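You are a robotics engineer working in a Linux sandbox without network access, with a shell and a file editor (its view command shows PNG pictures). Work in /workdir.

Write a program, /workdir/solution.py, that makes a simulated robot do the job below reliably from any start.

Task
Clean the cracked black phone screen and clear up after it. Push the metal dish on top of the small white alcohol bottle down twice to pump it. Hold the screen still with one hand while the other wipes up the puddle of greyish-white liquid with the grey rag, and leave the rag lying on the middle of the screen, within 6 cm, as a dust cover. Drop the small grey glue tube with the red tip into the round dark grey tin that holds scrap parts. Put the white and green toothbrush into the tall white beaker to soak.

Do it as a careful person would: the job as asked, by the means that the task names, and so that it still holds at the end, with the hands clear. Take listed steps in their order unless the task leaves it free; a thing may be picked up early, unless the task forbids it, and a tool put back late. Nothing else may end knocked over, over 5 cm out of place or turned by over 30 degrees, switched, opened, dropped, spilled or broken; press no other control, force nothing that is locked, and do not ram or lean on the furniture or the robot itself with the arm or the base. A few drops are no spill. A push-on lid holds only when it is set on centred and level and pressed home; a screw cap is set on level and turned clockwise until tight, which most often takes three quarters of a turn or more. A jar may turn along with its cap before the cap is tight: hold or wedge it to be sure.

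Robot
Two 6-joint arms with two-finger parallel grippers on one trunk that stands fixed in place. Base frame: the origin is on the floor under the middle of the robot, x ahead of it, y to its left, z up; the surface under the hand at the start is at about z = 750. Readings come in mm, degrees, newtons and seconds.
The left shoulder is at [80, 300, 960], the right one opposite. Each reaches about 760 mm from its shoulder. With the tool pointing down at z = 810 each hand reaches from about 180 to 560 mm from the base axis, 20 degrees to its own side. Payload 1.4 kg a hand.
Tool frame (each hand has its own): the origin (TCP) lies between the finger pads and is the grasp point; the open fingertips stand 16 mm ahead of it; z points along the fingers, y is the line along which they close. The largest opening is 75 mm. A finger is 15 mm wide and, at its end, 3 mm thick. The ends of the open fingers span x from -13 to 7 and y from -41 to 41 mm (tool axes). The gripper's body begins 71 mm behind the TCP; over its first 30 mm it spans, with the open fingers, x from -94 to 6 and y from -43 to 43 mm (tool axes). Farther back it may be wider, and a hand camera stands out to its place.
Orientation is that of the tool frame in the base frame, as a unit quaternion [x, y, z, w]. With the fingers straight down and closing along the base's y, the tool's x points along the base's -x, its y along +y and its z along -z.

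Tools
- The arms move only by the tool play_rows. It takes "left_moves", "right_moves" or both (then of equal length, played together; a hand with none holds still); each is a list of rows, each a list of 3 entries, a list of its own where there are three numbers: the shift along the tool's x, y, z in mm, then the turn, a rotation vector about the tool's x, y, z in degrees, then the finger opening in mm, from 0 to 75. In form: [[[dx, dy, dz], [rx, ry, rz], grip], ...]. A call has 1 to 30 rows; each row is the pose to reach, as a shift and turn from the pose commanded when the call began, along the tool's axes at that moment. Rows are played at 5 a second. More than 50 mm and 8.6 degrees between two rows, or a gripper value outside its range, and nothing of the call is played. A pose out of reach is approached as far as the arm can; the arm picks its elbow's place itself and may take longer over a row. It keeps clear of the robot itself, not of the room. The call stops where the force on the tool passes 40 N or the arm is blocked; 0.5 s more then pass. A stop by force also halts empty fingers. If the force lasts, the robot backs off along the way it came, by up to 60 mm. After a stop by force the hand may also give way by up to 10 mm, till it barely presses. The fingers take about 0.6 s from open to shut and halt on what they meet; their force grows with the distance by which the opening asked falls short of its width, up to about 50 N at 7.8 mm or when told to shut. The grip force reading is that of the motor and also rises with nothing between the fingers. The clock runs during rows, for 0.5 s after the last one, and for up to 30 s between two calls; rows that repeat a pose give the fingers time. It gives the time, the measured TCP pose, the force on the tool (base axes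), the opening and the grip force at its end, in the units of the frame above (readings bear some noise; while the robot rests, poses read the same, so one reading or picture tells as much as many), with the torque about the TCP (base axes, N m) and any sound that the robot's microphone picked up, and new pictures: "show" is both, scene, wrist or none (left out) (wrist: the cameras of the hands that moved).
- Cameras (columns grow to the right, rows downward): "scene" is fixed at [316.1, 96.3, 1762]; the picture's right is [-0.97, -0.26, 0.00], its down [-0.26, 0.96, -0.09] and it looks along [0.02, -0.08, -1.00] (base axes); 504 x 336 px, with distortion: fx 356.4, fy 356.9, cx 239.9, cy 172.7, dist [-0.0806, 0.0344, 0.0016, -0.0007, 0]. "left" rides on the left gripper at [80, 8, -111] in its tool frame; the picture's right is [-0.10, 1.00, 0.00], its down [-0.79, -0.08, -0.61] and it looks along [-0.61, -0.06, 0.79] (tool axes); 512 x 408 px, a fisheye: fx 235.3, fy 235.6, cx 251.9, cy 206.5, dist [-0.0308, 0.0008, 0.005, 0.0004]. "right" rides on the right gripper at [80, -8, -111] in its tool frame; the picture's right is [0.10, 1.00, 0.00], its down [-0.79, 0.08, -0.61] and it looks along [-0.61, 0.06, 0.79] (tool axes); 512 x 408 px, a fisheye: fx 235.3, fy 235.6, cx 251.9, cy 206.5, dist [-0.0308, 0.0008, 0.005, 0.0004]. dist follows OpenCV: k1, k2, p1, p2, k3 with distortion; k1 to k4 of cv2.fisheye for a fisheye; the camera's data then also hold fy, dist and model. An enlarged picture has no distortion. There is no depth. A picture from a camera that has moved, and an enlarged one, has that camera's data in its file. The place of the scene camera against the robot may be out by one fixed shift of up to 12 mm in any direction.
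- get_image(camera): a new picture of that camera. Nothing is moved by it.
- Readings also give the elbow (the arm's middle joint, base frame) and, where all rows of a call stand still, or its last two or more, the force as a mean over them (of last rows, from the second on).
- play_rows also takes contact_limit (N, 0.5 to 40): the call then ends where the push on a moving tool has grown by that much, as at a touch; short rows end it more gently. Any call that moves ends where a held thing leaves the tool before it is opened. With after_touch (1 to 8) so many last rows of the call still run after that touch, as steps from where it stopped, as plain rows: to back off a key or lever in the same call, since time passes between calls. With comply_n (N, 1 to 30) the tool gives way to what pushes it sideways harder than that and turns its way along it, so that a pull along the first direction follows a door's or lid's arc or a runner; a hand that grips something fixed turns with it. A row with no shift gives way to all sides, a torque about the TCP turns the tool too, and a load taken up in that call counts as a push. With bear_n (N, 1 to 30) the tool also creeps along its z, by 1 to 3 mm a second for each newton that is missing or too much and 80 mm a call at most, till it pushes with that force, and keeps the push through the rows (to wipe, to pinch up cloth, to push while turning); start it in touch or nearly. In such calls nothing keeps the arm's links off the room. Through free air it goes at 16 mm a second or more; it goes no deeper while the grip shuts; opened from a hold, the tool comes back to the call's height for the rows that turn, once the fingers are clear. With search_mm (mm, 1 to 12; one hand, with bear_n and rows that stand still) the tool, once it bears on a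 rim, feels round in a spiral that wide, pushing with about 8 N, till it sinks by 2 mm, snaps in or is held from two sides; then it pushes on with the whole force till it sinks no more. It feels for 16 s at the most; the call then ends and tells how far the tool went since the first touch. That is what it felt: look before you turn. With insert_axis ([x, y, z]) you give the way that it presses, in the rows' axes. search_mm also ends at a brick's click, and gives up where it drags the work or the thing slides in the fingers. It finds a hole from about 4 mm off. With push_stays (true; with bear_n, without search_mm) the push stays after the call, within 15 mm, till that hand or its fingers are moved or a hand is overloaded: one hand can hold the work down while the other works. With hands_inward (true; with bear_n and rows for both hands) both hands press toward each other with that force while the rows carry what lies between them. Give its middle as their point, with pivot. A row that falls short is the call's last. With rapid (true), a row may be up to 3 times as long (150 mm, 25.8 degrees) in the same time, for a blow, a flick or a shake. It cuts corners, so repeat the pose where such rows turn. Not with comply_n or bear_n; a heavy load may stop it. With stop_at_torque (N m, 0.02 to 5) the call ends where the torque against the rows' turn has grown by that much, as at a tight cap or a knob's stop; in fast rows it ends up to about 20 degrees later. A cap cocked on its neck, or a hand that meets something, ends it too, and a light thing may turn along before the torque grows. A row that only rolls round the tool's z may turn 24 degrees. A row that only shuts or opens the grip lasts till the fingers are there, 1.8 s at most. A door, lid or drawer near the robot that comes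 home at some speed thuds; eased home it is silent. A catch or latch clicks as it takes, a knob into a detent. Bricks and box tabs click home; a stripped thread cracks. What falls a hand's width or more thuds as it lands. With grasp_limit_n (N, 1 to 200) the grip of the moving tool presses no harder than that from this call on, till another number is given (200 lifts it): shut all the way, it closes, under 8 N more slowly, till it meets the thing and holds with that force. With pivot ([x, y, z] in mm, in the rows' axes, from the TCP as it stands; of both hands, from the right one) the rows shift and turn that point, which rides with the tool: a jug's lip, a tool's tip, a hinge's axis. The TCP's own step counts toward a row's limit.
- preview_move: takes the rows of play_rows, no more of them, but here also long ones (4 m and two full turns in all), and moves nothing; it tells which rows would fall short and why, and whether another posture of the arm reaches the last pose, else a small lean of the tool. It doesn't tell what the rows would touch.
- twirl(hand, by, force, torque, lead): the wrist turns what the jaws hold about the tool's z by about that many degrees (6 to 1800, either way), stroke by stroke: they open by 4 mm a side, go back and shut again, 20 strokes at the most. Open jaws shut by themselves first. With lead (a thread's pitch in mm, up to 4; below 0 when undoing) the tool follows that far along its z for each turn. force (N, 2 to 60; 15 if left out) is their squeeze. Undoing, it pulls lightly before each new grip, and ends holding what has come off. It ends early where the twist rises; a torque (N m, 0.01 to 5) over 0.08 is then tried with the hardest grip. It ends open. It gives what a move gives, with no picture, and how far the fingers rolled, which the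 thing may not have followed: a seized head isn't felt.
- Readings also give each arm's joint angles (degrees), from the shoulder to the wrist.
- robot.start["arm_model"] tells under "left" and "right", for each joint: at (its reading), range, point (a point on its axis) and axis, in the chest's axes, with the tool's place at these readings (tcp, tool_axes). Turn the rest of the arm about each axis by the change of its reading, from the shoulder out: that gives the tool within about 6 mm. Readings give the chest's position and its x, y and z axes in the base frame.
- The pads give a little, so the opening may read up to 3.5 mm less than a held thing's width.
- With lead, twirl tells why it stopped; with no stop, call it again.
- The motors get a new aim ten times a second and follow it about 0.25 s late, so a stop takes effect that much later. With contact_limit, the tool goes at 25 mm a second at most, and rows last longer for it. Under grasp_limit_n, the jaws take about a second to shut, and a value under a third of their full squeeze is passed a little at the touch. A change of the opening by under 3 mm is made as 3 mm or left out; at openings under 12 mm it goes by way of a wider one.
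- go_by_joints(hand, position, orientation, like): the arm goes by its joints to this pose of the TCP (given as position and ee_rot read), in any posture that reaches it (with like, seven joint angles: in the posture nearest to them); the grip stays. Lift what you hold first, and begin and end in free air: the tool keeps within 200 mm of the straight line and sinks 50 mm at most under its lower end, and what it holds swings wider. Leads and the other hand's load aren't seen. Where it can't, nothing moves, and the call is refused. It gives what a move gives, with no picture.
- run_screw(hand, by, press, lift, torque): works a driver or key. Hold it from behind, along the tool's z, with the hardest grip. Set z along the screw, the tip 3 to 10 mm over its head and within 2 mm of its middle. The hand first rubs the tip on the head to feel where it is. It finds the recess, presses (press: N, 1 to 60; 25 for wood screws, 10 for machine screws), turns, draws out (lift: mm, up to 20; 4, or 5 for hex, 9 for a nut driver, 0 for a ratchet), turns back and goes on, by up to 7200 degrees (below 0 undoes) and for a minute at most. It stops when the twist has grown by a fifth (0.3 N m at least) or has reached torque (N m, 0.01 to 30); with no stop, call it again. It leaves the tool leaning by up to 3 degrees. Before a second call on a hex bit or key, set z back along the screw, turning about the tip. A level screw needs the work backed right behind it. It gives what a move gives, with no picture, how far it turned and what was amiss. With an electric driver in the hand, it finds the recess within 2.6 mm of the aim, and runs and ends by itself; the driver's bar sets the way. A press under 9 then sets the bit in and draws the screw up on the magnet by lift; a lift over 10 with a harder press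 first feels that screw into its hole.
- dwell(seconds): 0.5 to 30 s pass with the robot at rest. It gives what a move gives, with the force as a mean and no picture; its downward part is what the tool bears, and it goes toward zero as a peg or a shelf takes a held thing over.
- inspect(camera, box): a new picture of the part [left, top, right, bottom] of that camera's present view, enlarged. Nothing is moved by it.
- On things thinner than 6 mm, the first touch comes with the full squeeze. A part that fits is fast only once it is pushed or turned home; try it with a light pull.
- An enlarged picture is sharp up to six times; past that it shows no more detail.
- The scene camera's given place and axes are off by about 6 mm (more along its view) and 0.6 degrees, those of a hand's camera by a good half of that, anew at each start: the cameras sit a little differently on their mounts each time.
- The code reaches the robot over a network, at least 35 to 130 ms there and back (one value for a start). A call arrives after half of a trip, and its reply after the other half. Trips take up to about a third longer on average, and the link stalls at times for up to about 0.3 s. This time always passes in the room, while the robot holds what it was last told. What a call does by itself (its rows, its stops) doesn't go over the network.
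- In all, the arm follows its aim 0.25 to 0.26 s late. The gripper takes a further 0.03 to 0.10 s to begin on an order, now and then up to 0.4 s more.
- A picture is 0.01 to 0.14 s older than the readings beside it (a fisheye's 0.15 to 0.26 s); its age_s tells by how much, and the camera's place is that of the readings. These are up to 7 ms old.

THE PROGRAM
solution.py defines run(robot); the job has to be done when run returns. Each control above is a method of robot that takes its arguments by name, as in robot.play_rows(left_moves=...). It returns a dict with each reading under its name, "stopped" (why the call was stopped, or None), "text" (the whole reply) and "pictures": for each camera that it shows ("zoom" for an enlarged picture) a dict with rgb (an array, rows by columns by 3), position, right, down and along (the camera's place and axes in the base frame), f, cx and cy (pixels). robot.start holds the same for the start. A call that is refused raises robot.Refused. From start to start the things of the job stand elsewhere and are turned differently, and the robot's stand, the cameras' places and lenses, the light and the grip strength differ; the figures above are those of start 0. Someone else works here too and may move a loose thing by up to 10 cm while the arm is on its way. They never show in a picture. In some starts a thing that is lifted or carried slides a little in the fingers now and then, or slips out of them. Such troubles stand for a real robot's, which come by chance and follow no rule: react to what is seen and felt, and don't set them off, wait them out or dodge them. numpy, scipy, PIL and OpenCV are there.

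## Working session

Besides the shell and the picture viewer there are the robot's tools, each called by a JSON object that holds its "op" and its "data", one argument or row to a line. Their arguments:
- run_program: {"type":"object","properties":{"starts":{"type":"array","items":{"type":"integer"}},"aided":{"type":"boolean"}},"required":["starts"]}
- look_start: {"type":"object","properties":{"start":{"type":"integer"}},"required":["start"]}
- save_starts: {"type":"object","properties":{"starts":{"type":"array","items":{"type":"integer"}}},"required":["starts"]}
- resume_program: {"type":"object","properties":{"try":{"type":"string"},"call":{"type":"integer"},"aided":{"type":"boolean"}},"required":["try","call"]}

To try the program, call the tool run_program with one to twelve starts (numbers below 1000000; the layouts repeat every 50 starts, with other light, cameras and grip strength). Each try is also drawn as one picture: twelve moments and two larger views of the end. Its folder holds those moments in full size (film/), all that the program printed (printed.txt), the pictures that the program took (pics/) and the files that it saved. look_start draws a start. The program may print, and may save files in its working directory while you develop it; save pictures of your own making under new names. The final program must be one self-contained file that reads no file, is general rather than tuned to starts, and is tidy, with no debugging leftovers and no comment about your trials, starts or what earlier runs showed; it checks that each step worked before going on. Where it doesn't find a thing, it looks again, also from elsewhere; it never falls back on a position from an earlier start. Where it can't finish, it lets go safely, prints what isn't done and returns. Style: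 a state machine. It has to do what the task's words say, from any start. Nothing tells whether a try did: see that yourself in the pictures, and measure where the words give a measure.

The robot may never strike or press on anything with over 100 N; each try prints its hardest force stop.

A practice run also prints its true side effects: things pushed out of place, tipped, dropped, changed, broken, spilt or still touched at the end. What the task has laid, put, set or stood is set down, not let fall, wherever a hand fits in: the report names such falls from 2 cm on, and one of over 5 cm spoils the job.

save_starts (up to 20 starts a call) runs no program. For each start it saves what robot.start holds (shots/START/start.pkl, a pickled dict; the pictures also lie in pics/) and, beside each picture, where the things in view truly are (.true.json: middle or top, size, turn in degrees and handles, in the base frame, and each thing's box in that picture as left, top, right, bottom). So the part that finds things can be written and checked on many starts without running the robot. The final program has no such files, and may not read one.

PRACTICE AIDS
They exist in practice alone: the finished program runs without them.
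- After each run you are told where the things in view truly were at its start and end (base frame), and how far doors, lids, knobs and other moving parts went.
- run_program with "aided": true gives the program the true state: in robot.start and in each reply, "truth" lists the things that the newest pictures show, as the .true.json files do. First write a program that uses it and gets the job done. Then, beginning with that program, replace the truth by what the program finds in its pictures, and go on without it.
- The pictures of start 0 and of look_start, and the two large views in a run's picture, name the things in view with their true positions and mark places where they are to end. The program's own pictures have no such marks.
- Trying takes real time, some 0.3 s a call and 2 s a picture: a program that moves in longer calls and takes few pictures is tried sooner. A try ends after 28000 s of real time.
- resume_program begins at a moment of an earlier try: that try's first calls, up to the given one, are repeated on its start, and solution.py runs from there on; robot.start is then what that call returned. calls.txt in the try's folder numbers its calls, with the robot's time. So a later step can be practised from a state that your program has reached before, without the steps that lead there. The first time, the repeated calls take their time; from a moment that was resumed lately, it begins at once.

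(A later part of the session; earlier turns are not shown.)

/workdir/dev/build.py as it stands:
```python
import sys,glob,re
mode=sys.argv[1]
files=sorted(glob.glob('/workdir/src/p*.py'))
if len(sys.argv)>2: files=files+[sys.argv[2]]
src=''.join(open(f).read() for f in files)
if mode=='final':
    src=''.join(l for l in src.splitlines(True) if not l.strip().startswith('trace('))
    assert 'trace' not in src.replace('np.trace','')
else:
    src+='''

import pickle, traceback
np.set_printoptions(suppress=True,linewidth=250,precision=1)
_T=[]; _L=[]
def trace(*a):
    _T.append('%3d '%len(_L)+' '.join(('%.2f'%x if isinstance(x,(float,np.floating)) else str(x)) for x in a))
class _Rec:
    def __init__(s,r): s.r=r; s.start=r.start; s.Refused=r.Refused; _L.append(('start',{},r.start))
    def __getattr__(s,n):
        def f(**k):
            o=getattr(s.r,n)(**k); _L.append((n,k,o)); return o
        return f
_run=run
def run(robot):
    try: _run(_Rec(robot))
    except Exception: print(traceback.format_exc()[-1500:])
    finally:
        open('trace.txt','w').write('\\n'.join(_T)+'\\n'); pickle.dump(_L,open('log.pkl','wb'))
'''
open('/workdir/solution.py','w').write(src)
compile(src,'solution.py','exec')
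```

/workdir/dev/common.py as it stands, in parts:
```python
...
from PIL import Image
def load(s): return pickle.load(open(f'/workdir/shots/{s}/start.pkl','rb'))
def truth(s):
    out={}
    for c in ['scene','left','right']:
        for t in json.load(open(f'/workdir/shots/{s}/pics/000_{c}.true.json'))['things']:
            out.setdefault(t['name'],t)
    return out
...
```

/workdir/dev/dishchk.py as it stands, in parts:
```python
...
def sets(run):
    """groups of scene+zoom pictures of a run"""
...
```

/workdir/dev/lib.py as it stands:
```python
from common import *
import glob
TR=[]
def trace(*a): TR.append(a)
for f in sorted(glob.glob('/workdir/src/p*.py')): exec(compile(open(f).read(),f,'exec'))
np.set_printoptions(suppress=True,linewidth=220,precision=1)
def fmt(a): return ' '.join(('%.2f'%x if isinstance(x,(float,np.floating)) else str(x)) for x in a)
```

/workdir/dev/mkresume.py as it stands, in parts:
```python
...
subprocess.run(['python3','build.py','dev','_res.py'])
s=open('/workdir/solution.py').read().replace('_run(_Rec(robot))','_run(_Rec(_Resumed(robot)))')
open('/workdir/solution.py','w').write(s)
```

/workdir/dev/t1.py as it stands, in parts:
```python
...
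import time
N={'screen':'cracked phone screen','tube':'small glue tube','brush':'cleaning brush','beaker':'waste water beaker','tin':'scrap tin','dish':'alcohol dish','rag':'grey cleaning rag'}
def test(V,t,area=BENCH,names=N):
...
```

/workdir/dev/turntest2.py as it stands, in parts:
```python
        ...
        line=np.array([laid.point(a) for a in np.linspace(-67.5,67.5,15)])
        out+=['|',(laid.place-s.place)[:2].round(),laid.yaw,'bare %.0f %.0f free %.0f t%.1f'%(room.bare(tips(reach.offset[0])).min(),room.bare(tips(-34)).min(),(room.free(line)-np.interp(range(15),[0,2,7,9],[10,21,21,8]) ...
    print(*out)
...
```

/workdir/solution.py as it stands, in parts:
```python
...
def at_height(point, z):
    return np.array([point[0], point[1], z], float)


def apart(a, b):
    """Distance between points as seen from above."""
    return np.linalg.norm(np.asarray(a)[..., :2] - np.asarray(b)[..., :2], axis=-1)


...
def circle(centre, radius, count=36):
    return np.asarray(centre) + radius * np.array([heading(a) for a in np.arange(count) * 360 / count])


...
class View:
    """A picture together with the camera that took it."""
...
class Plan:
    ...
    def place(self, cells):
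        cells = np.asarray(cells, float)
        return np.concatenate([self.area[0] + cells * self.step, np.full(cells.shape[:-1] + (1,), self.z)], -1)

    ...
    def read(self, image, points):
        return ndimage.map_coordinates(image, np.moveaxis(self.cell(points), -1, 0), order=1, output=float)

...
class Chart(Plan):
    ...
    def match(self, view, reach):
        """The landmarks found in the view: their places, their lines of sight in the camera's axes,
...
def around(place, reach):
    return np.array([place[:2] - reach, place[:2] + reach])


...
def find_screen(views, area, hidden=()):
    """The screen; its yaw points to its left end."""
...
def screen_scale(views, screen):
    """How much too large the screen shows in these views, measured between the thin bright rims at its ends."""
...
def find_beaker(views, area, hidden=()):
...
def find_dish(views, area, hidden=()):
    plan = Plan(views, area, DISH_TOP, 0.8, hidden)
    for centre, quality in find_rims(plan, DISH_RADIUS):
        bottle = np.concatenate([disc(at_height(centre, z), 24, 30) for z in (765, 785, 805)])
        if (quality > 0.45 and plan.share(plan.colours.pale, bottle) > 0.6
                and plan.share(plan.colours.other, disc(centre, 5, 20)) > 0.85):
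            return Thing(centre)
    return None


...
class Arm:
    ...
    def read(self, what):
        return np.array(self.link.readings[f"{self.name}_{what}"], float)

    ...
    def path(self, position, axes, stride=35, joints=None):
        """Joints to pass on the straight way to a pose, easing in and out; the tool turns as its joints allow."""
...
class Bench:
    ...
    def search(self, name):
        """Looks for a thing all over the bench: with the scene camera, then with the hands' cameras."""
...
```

View /workdir/view/d137.png

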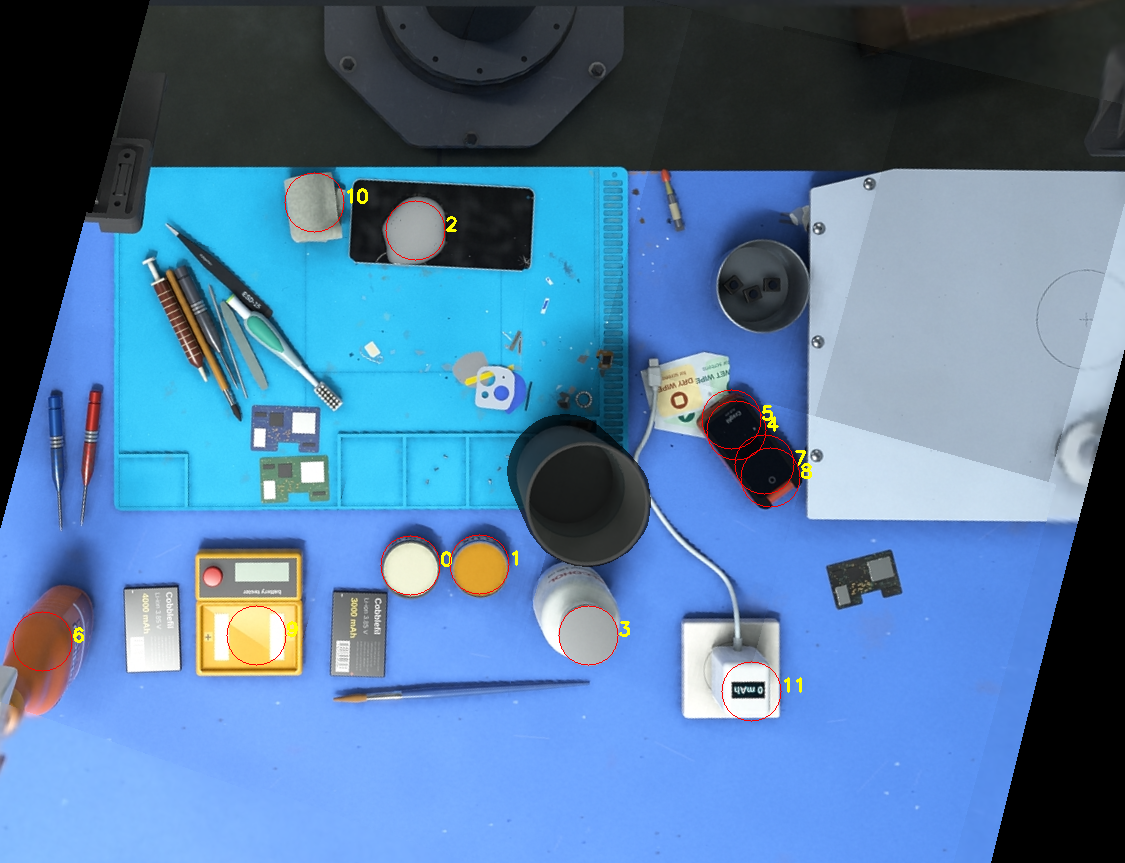

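```bash
cd /workdir/dev; python3 - <<'E'
import glob,re,numpy as np
acc=[];rej=[]
for f in sorted(glob.glob('/workdir/runs/*/trace.txt')):
    L=open(f).read().splitlines(); pend=[]; n=0
    for l in L:
        m=re.match(r'\s*(\d+) dish \[([^\]]*)\] (\S+) (\S+) (\S+) (\S+)$',l)
        if m: pend.append((f.split('/')[3],int(m[1]),[float(x) for x in m[2].split()],*map(float,m.groups()[2:])))
        elif ' spot dish ' in l:
            if 'None' not in l and pend: acc.append(pend.pop()+(n,))
            rej+=[p+(n,) for p in pend]; pend=[]; n+=1
print(len(acc),len(rej))
for name,sel in (('first',[a for a in acc if a[-1]==0]),('later',[a for a in acc if a[-1]>0])):
    print(name,len(sel),'pale pct',np.percentile([a[5] for a in sel],[0,2,10,50]),'q',np.percentile([a[3] for a in sel],[0,2,10,50]))
    for a in sorted(sel,key=lambda a:a[5])[:8]: print('  ',a)
print('rejected with the highest pale')
for a in sorted([r for r in rej if r[3]>0.45],key=lambda a:-a[5])[:12]: print('  ',a)
E
cd ../runs; for r in 030 031 032 033 034 035 036 037; do for d in ${r}_*; do echo $d $(stat -c %y $d/calls.txt | cut -c12-19) $(stat -c %y $d/solution.py | cut -c12-19) $(tail -1 $d/calls.txt); done; done
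```

```text
222 204
first 90 pale pct [0.6    0.9434 0.97   1.    ] q [0.66 0.68 0.71 0.8 ]
   ('031_start62', 10, [385.2, -50.0, 845.0], 0.79, 0.48, 0.6, 1.0, 0)
   ('022_start79', 10, [634.8, 7.6, 845.0], 0.91, 0.9, 0.92, 1.0, 0)
   ('015_start67', 10, [628.4, 19.6, 845.0], 0.81, 0.94, 0.95, 1.0, 0)
   ('016_start67', 10, [628.4, 19.6, 845.0], 0.81, 0.94, 0.95, 1.0, 0)
   ('031_start67', 10, [628.4, 19.6, 845.0], 0.81, 0.94, 0.95, 1.0, 0)
   ('020_start21', 10, [676.4, 72.4, 845.0], 0.89, 0.78, 0.96, 1.0, 0)
   ('023_start21', 10, [676.4, 72.4, 845.0], 0.89, 0.78, 0.96, 1.0, 0)
   ('035_start45', 8, [667.6, 75.6, 845.0], 0.82, 0.83, 0.96, 1.0, 0)
later 132 pale pct [0.64   0.7062 0.94   0.99  ] q [0.53   0.5586 0.631  0.84  ]
   ('014_start56', 15, [527.6, -5.2, 845.0], 0.78, 0.34, 0.64, 1.0, 2)
   ('014_start56', 30, [527.6, -6.8, 845.0], 0.77, 0.36, 0.67, 1.0, 5)
   ('014_start56', 45, [526.8, -6.0, 845.0], 0.81, 0.35, 0.7, 1.0, 8)
   ('014_start56', 60, [527.6, -6.0, 845.0], 0.77, 0.35, 0.71, 1.0, 11)
   ('020_start23', 13, [669.2, 46.0, 845.0], 0.9, 0.68, 0.91, 1.0, 2)
   ('020_start24', 19, [659.2, 21.6, 845.0], 0.86, 0.66, 0.91, 1.0, 3)
   ('019_start19', 16, [675.6, 22.0, 845.0], 0.93, 0.69, 0.92, 1.0, 2)
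   ('031_start62', 26, [711.6, 87.6, 845.0], 0.92, 0.62, 0.92, 1.0, 5)
rejected with the highest pale
   ('031_start59', 10, [385.2, -110.8, 845.0], 0.81, 0.48, 0.59, 1.0, 0)
   ('031_start62', 22, [384.4, -49.2, 845.0], 0.8, 0.46, 0.58, 1.0, 3)
   ('014_start56', 10, [298.0, -115.6, 845.0], 0.8, 0.41, 0.57, 1.0, 0)
   ('014_start56', 25, [298.0, -115.6, 845.0], 0.8, 0.41, 0.57, 1.0, 3)
   ('014_start56', 40, [298.0, -115.6, 845.0], 0.8, 0.41, 0.57, 1.0, 6)
   ('014_start56', 55, [298.0, -115.6, 845.0], 0.81, 0.41, 0.57, 1.0, 9)
   ('015_start56', 10, [298.0, -115.6, 845.0], 0.8, 0.41, 0.57, 1.0, 0)
   ('015_start58', 10, [288.4, -81.2, 845.0], 0.78, 0.47, 0.57, 1.0, 0)
   ('015_start66', 12, [277.2, -10.0, 845.0], 0.8, 0.46, 0.57, 1.0, 0)
   ('016_start56', 10, [298.0, -115.6, 845.0], 0.8, 0.41, 0.57, 1.0, 0)
   ('016_start58', 10, [288.4, -81.2, 845.0], 0.78, 0.47, 0.57, 1.0, 0)
   ('016_start66', 12, [277.2, -10.0, 845.0], 0.8, 0.46, 0.57, 1.0, 0)
030_start12 00:00:00 12:56:24 138 284.4 s inspect
030_start6 00:00:00 12:56:29 130 283.4 s inspect
031_start51 00:00:00 13:49:21 237 444.8 s inspect
031_start59 00:00:00 13:48:16 253 462.5 s inspect
031_start62 00:00:00 13:48:14 247 469.5 s inspect
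031_start67 00:00:00 13:48:16 233 434.9 s inspect
031_start73 00:00:00 13:49:19 285 469.4 s inspect
031_start77 00:00:00 13:48:15 236 445.9 s inspect
032_start40 00:00:00 15:11:36 236 446.9 s inspect
032_start41 00:00:00 15:10:10 243 466.1 s inspect
032_start42 00:00:00 15:11:31 237 440.0 s inspect
032_start43 00:00:00 15:08:48 219 435.6 s inspect
032_start44 00:00:00 15:08:47 399 629.1 s inspect
032_start45 00:00:00 15:10:07 219 429.1 s inspect
032_start46 00:00:00 15:08:48 235 446.6 s inspect
032_start47 00:00:00 15:10:10 233 453.0 s inspect
032_start48 00:00:00 15:10:07 249 469.0 s inspect
032_start49 00:00:00 15:08:48 239 448.6 s inspect
033_start46 00:00:00 16:15:44 138 292.6 s inspect
034_start46 00:00:00 16:58:07 140 300.3 s inspect
035_start42 00:00:00 17:07:12 140 291.1 s inspect
035_start45 00:00:00 17:07:13 133 286.3 s inspect
035_start46 00:00:00 17:07:13 253 512.8 s inspect
035_start47 00:00:00 17:07:13 139 292.4 s inspect
036_start142 00:00:00 18:26:48 283 482.1 s inspect
036_start144 00:00:00 18:26:48 280 507.3 s inspect
036_start146 00:00:00 18:26:47 250 460.6 s inspect
037_start101 00:00:00 19:26:51 239 456.1 s inspect
037_start105 00:00:00 19:26:51 239 472.8 s inspect
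037_start108 00:00:00 19:27:32 235 462.6 s inspect
037_start113 00:00:00 19:27:34 228 472.3 s inspect
037_start116 00:00:00 19:28:13 221 446.5 s inspect
037_start127 00:00:00 19:27:32 236 467.6 s inspect
037_start137 00:00:00 19:27:31 427 759.0 s inspect
037_start192 00:00:00 19:26:52 240 464.4 s inspect
037_start194 00:00:00 19:26:50 247 454.6 s inspect
037_start196 00:00:00 19:28:14 223 449.4 s inspect
```

```bash
cd /workdir; sed -i 's/plan.share(plan.colours.pale, bottle) > 0.6$/plan.share(plan.colours.pale, bottle) > 0.8/' src/p3*.py; cd dev; python3 build.py final; cd ..; diff solution.py final_v4.py; cp solution.py final_v5.py
cd dev; cat > dishcmp.py <<'E'
import sys, importlib.util, glob, json, numpy as np
from PIL import Image
def mod(p,n):
    s=importlib.util.spec_from_file_location(n,p); m=importlib.util.module_from_spec(s); sys.modules[n]=m; s.loader.exec_module(m); return m
old,new=mod('/workdir/final_v4.py','old'),mod('/workdir/final_v5.py','new')
from dishchk import sets
def vw(f):
    j=json.load(open(f)); j['rgb']=np.array(Image.open(f[:-5]+'.png').convert('RGB')); return new.View(j)
P=lambda t: None if t is None else np.round(t.place[:2],1).tolist()
for run in sys.argv[1:]:
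    g=sets(run); views=[vw(f) for f in g[0]]
    s=new.find_screen(views,new.BENCH); h=views[0].position[2]-new.SCREEN_Z; lift=h/new.screen_scale(views,s)-h
    for v in views: v.position[2]+=lift
    b=new.find_beaker(views,new.BENCH)
    hid=[np.concatenate([new.circle(new.at_height(b.place,z),new.BEAKER_RADIUS+3) for z in (new.TABLE_Z,new.BEAKER_TOP)])]
    a,c=old.find_dish(views,new.BENCH,hid),new.find_dish(views,new.BENCH,hid)
    hand=[]
    for f in [f for f in sorted(glob.glob(run+'/pics/*_left.json')) if '000_' not in f][:2]:
        v=vw(f); area=new.around(c.place,70)
        hand.append((P(old.find_dish([v],area,hid)),P(new.find_dish([v],area,hid))))
    print(run.split('/')[-1],'scene',P(a),P(c),'same' if P(a)==P(c) else 'DIFFERENT','| hand',['same' if x==y else (x,y) for x,y in hand],[y is not None for x,y in hand],flush=True)
E
R=(../runs/037_*); (python3 dishcmp.py ${R[@]:0:5} & python3 dishcmp.py ${R[@]:5:5}; wait)
cd ../runs; for d in 035_start46 036_start142 036_start146 037_start101 037_start116 037_start137; do echo $d; stat -c '%y %n' $d $d/film.png $d/printed.txt $d/pics $d/film | cut -c12-19,36-; done
```

```text
570c570
<         if (quality > 0.45 and plan.share(plan.colours.pale, bottle) > 0.8
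---
>         if (quality > 0.45 and plan.share(plan.colours.pale, bottle) > 0.6
037_start127 scene [606.8, 121.2] [606.8, 121.2] same | hand ['same', 'same'] [True, True]
037_start101 scene [674.8, 117.2] [674.8, 117.2] same | hand ['same', 'same'] [True, True]
037_start105 scene [625.2, 107.6] [625.2, 107.6] same | hand ['same', 'same'] [True, False]
037_start137 scene [354.0, -118.0] [678.0, 20.4] DIFFERENT | hand ['same', 'same'] [False, False]
037_start192 scene [631.6, 85.2] [631.6, 85.2] same | hand ['same', 'same'] [True, True]
037_start108 scene [638.8, 78.0] [638.8, 78.0] same | hand ['same', 'same'] [True, True]
037_start113 scene [718.8, 78.0] [718.8, 78.0] same | hand ['same', 'same'] [True, True]
037_start194 scene [677.2, 38.8] [677.2, 38.8] same | hand ['same', 'same'] [True, True]
037_start116 scene [621.2, 109.2] [621.2, 109.2] same | hand ['same', 'same'] [True, True]
037_start196 scene [633.2, 79.6] [633.2, 79.6] same | hand ['same', 'same'] [True, False]
035_start46
18:24:08 035_start46
00:00:00 035_start46/film.png
18:23:31 035_start46/printed.txt
18:23:31 035_start46/pics
18:24:08 035_start46/film
036_start142
19:15:03 036_start142
00:00:00 036_start142/film.png
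19:14:29 036_start142/printed.txt
19:14:29 036_start142/pics
19:15:03 036_start142/film
036_start146
19:15:32 036_start146
00:00:00 036_start146/film.png
19:15:02 036_start146/printed.txt
19:15:02 036_start146/pics
19:15:32 036_start146/film
037_start101
20:21:50 037_start101
00:00:00 037_start101/film.png
20:21:18 037_start101/printed.txt
20:21:18 037_start101/pics
20:21:50 037_start101/film
037_start116
20:21:30 037_start116
00:00:00 037_start116/film.png
20:20:54 037_start116/printed.txt
20:20:54 037_start116/pics
20:21:30 037_start116/film
037_start137
20:28:30 037_start137
00:00:00 037_start137/film.png
20:27:41 037_start137/printed.txt
20:27:41 037_start137/pics
20:28:30 037_start137/film
```

```bash
cd /workdir/dev; cat > dishall.py <<'E'
import sys, importlib.util, glob, json, re, os, numpy as np
from PIL import Image
def mod(p,n):
    s=importlib.util.spec_from_file_location(n,p); m=importlib.util.module_from_spec(s); sys.modules[n]=m; s.loader.exec_module(m); return m
old,new=mod('/workdir/final_v4.py','old'),mod('/workdir/solution.py','new')
from dishchk import sets, truth
def vw(f):
    j=json.load(open(f)); j['rgb']=np.array(Image.open(f[:-5]+'.png').convert('RGB')); return new.View(j)
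runs={}
for r in sorted(glob.glob('/workdir/runs/*_start*')):
    g=sets(r)
    if g and int(os.path.basename(g[0][0])[:3])<12: runs[int(re.search(r'start(\d+)',r)[1])]=(r,g[0])
for k,s in enumerate(sorted(runs)):
    if k%2!=int(sys.argv[1]): continue
    r,g=runs[s]
    try:
        views=[vw(f) for f in g]
        sc=new.find_screen(views,new.BENCH); h=views[0].position[2]-new.SCREEN_Z; lift=h/new.screen_scale(views,sc)-h
        for v in views: v.position[2]+=lift
        b=new.find_beaker(views,new.BENCH)
        hid=[np.concatenate([new.circle(new.at_height(b.place,z),new.BEAKER_RADIUS+3) for z in (new.TABLE_Z,new.BEAKER_TOP)])]
        t=truth(s if os.path.exists(f'/workdir/shots/{s}') else s%50)['alcohol dish']
        p=np.array(t.get('middle',t.get('top')))
        e=[(-1 if d is None else new.apart(d.place,p)) for d in (old.find_dish(views,new.BENCH,hid),new.find_dish(views,new.BENCH,hid))]
        print(s,'%.0f %.0f'%tuple(e),flush=True)
    except Exception as x: print(s,'ERR',repr(x),flush=True)
E
(timeout 420 python3 dishall.py 0 > /tmp/a0 & timeout 420 python3 dishall.py 1 > /tmp/a1; wait); cat /tmp/a0 /tmp/a1 | sort -n | tr '\n' ';'; echo; cat /tmp/a0 /tmp/a1 | wc -l
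```

```text
0 ERR IndexError('too many indices for array: array is 0-dimensional, but 1 were indexed');1 ERR IndexError('too many indices for array: array is 0-dimensional, but 1 were indexed');2 ERR IndexError('too many indices for array: array is 0-dimensional, but 1 were indexed');3 ERR IndexError('too many indices for array: array is 0-dimensional, but 1 were indexed');4 ERR IndexError('too many indices for array: array is 0-dimensional, but 1 were indexed');5 ERR IndexError('too many indices for array: array is 0-dimensional, but 1 were indexed');6 ERR IndexError('too many indices for array: array is 0-dimensional, but 1 were indexed');7 ERR IndexError('too many indices for array: array is 0-dimensional, but 1 were indexed');8 ERR IndexError('too many indices for array: array is 0-dimensional, but 1 were indexed');9 ERR IndexError('too many indices for array: array is 0-dimensional, but 1 were indexed');10 ERR IndexError('too many indices for array: array is 0-dimensional, but 1 were indexed');11 ERR IndexError('too many indices for array: array is 0-dimensional, but 1 were indexed');12 ERR IndexError('too many indices for array: array is 0-dimensional, but 1 were indexed');13 ERR IndexError('too many indices for array: array is 0-dimensional, but 1 were indexed');14 ERR IndexError('too many indices for array: array is 0-dimensional, but 1 were indexed');15 ERR IndexError('too many indices for array: array is 0-dimensional, but 1 were indexed');16 ERR IndexError('too many indices for array: array is 0-dimensional, but 1 were indexed');17 ERR IndexError('too many indices for array: array is 0-dimensional, but 1 were indexed');18 ERR IndexError('too many indices for array: array is 0-dimensional, but 1 were indexed');19 ERR IndexError('too many indices for array: array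 is 0-dimensional, but 1 were indexed');20 ERR IndexError('too many indices for array: array is 0-dimensional, but 1 were indexed');21 ERR IndexError('too many indices for array: array is 0-dimensional, but 1 were indexed');22 ERR IndexError('too many indices for array: array is 0-dimensional, but 1 were indexed');23 ERR IndexError('too many indices for array: array is 0-dimensional, but 1 were indexed');24 ERR IndexError('too many indices for array: array is 0-dimensional, but 1 were indexed');25 ERR IndexError('too many indices for array: array is 0-dimensional, but 1 were indexed');26 ERR IndexError('too many indices for array: array is 0-dimensional, but 1 were indexed');27 ERR IndexError('too many indices for array: array is 0-dimensional, but 1 were indexed');28 ERR IndexError('too many indices for array: array is 0-dimensional, but 1 were indexed');29 ERR IndexError('too many indices for array: array is 0-dimensional, but 1 were indexed');30 ERR FileNotFoundError(2, 'No such file or directory');31 ERR FileNotFoundError(2, 'No such file or directory');32 ERR FileNotFoundError(2, 'No such file or directory');33 ERR FileNotFoundError(2, 'No such file or directory');34 ERR FileNotFoundError(2, 'No such file or directory');35 ERR FileNotFoundError(2, 'No such file or directory');36 ERR FileNotFoundError(2, 'No such file or directory');37 ERR FileNotFoundError(2, 'No such file or directory');38 ERR FileNotFoundError(2, 'No such file or directory');39 ERR FileNotFoundError(2, 'No such file or directory');40 ERR FileNotFoundError(2, 'No such file or directory');41 ERR FileNotFoundError(2, 'No such file or directory');42 ERR FileNotFoundError(2, 'No such file or directory');43 ERR FileNotFoundError(2, 'No such file or directory');44 ERR FileNotFoundError(2, 'No such file or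 directory');45 ERR FileNotFoundError(2, 'No such file or directory');46 ERR FileNotFoundError(2, 'No such file or directory');47 ERR FileNotFoundError(2, 'No such file or directory');48 ERR FileNotFoundError(2, 'No such file or directory');49 ERR FileNotFoundError(2, 'No such file or directory');51 ERR IndexError('too many indices for array: array is 0-dimensional, but 1 were indexed');55 ERR IndexError('too many indices for array: array is 0-dimensional, but 1 were indexed');56 ERR IndexError('too many indices for array: array is 0-dimensional, but 1 were indexed');57 ERR IndexError('too many indices for array: array is 0-dimensional, but 1 were indexed');58 ERR IndexError('too many indices for array: array is 0-dimensional, but 1 were indexed');59 ERR IndexError('too many indices for array: array is 0-dimensional, but 1 were indexed');61 ERR IndexError('too many indices for array: array is 0-dimensional, but 1 were indexed');62 ERR IndexError('too many indices for array: array is 0-dimensional, but 1 were indexed');64 ERR IndexError('too many indices for array: array is 0-dimensional, but 1 were indexed');66 ERR IndexError('too many indices for array: array is 0-dimensional, but 1 were indexed');67 ERR IndexError('too many indices for array: array is 0-dimensional, but 1 were indexed');69 ERR IndexError('too many indices for array: array is 0-dimensional, but 1 were indexed');73 ERR IndexError('too many indices for array: array is 0-dimensional, but 1 were indexed');77 ERR IndexError('too many indices for array: array is 0-dimensional, but 1 were indexed');79 ERR IndexError('too many indices for array: array is 0-dimensional, but 1 were indexed');101 ERR IndexError('too many indices for array: array is 0-dimensional, but 1 were indexed');105 ERR IndexError('too many indices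 for array: array is 0-dimensional, but 1 were indexed');108 ERR IndexError('too many indices for array: array is 0-dimensional, but 1 were indexed');113 ERR IndexError('too many indices for array: array is 0-dimensional, but 1 were indexed');116 ERR IndexError('too many indices for array: array is 0-dimensional, but 1 were indexed');127 ERR IndexError('too many indices for array: array is 0-dimensional, but 1 were indexed');129 ERR IndexError('too many indices for array: array is 0-dimensional, but 1 were indexed');137 ERR FileNotFoundError(2, 'No such file or directory');142 ERR FileNotFoundError(2, 'No such file or directory');144 ERR FileNotFoundError(2, 'No such file or directory');146 ERR FileNotFoundError(2, 'No such file or directory');192 ERR FileNotFoundError(2, 'No such file or directory');194 ERR FileNotFoundError(2, 'No such file or directory');196 ERR FileNotFoundError(2, 'No such file or directory');
79
```

```bash
cd /workdir; python3 -c "
import ast;s=open('solution.py').read();ast.parse(s)
import solution;print(solution.run)"; grep -n "open(\|trace(\|pickle\|print(" solution.py; diff solution.py final_v5.py && echo v5; tail -8 solution.py
```

```text
<function run at 0x7f9a99059120>
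304:    for chart, reach, tolerances in stages[0 if np.trace(expected[:3, :3]) > 40 else 1:]:
1329:            print(f"Not done: {self.PARTS[part]} ({reason}).")
1331:            print("The job is done.")
v5
        if spoilt:
            self.done -= spoilt
            raise Trouble("a thing has not stayed where it was put")
        return "tick_off"


def run(robot):
    Job(robot).work()
```

```bash
cd /workdir/dev; python3 -c "
from common import *
print(truth(0)['alcohol dish'])"; ls ../shots | sort -n | tr '\n' ' '
```

```text
{'name': 'alcohol dish', 'centre': [675.0, 25.0, 843.0], 'moves': 'slides', 'axis': [0.0, 0.0, -1.0], 'now': -0.0, 'shut_open': [0.0, 7.0], 'box': [101, 130, 119, 149]}
0 1 2 3 4 5 6 7 8 9 10 11 12 13 14 15 16 17 18 19 20 21 22 23 24 25 26 27 28 29 
```

{"op": "save_starts", "data": {
  "starts": [30,31,32,33,34,35,36,37,38,39,40,41,42,43,44,45,46,47,48,49]
}}

```text
shots/30: start.pkl, pics/000_scene.true.json, pics/000_right.true.json, pics/000_left.true.json
shots/31: start.pkl, pics/000_scene.true.json, pics/000_right.true.json, pics/000_left.true.json
shots/32: start.pkl, pics/000_scene.true.json, pics/000_right.true.json, pics/000_left.true.json
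shots/33: start.pkl, pics/000_scene.true.json, pics/000_right.true.json, pics/000_left.true.json
shots/34: start.pkl, pics/000_scene.true.json, pics/000_right.true.json, pics/000_left.true.json
shots/35: start.pkl, pics/000_scene.true.json, pics/000_right.true.json, pics/000_left.true.json
shots/36: start.pkl, pics/000_scene.true.json, pics/000_right.true.json, pics/000_left.true.json
shots/37: start.pkl, pics/000_scene.true.json, pics/000_right.true.json, pics/000_left.true.json
shots/38: start.pkl, pics/000_scene.true.json, pics/000_right.true.json, pics/000_left.true.json
shots/39: start.pkl, pics/000_scene.true.json, pics/000_right.true.json, pics/000_left.true.json
shots/40: start.pkl, pics/000_scene.true.json, pics/000_right.true.json, pics/000_left.true.json
shots/41: start.pkl, pics/000_scene.true.json, pics/000_right.true.json, pics/000_left.true.json
shots/42: start.pkl, pics/000_scene.true.json, pics/000_right.true.json, pics/000_left.true.json
shots/43: start.pkl, pics/000_scene.true.json, pics/000_right.true.json, pics/000_left.true.json
shots/44: start.pkl, pics/000_scene.true.json, pics/000_right.true.json, pics/000_left.true.json
shots/45: start.pkl, pics/000_scene.true.json, pics/000_right.true.json, pics/000_left.true.json
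shots/46: start.pkl, pics/000_scene.true.json, pics/000_right.true.json, pics/000_left.true.json
shots/47: start.pkl, pics/000_scene.true.json, pics/000_right.true.json, pics/000_left.true.json
shots/48: start.pkl, pics/000_scene.true.json, pics/000_right.true.json, pics/000_left.true.json
shots/49: start.pkl, pics/000_scene.true.json, pics/000_right.true.json, pics/000_left.true.json
```

```bash
cd /workdir/dev; sed -i "s/p=np.array(t.get('middle',t.get('top')))/p=np.array(t['centre'])/" dishall.py; (timeout 420 python3 dishall.py 0 > /tmp/a0 & timeout 420 python3 dishall.py 1 > /tmp/a1; wait); cat /tmp/a0 /tmp/a1 | sort -n | cut -c1-40 | tr '\n' ';'; echo; cat /tmp/a0 /tmp/a1 | wc -l
```

```text
0 9 9;1 3 3;2 8 8;3 5 5;4 17 17;5 10 10;6 8 8;7 19 19;8 2 2;9 9 9;10 10 10;11 11 11;12 13 13;13 10 10;14 9 9;15 14 14;16 6 6;17 11 11;18 12 12;19 4 4;20 7 7;21 3 3;22 6 6;23 20 20;24 11 11;25 10 10;26 5 5;27 5 5;28 4 4;29 10 10;30 15 15;31 19 19;32 6 6;33 6 6;34 12 12;35 14 14;36 5 5;37 21 21;38 4 4;39 12 12;40 4 4;41 16 16;42 9 9;43 1 1;44 19 19;45 7 7;46 8 8;47 2 2;48 3 3;49 12 12;51 8 8;55 20 20;56 16 16;57 11 11;58 17 17;59 16 16;61 10 10;62 362 17;64 4 4;66 22 22;67 6 6;69 8 8;73 20 20;77 2 2;79 20 20;101 8 8;105 17 17;108 14 14;113 7 7;116 16 16;127 19 19;129 9 9;137 351 5;142 12 12;144 14 14;146 11 11;192 12 12;194 14 14;196 9 9;
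79
```

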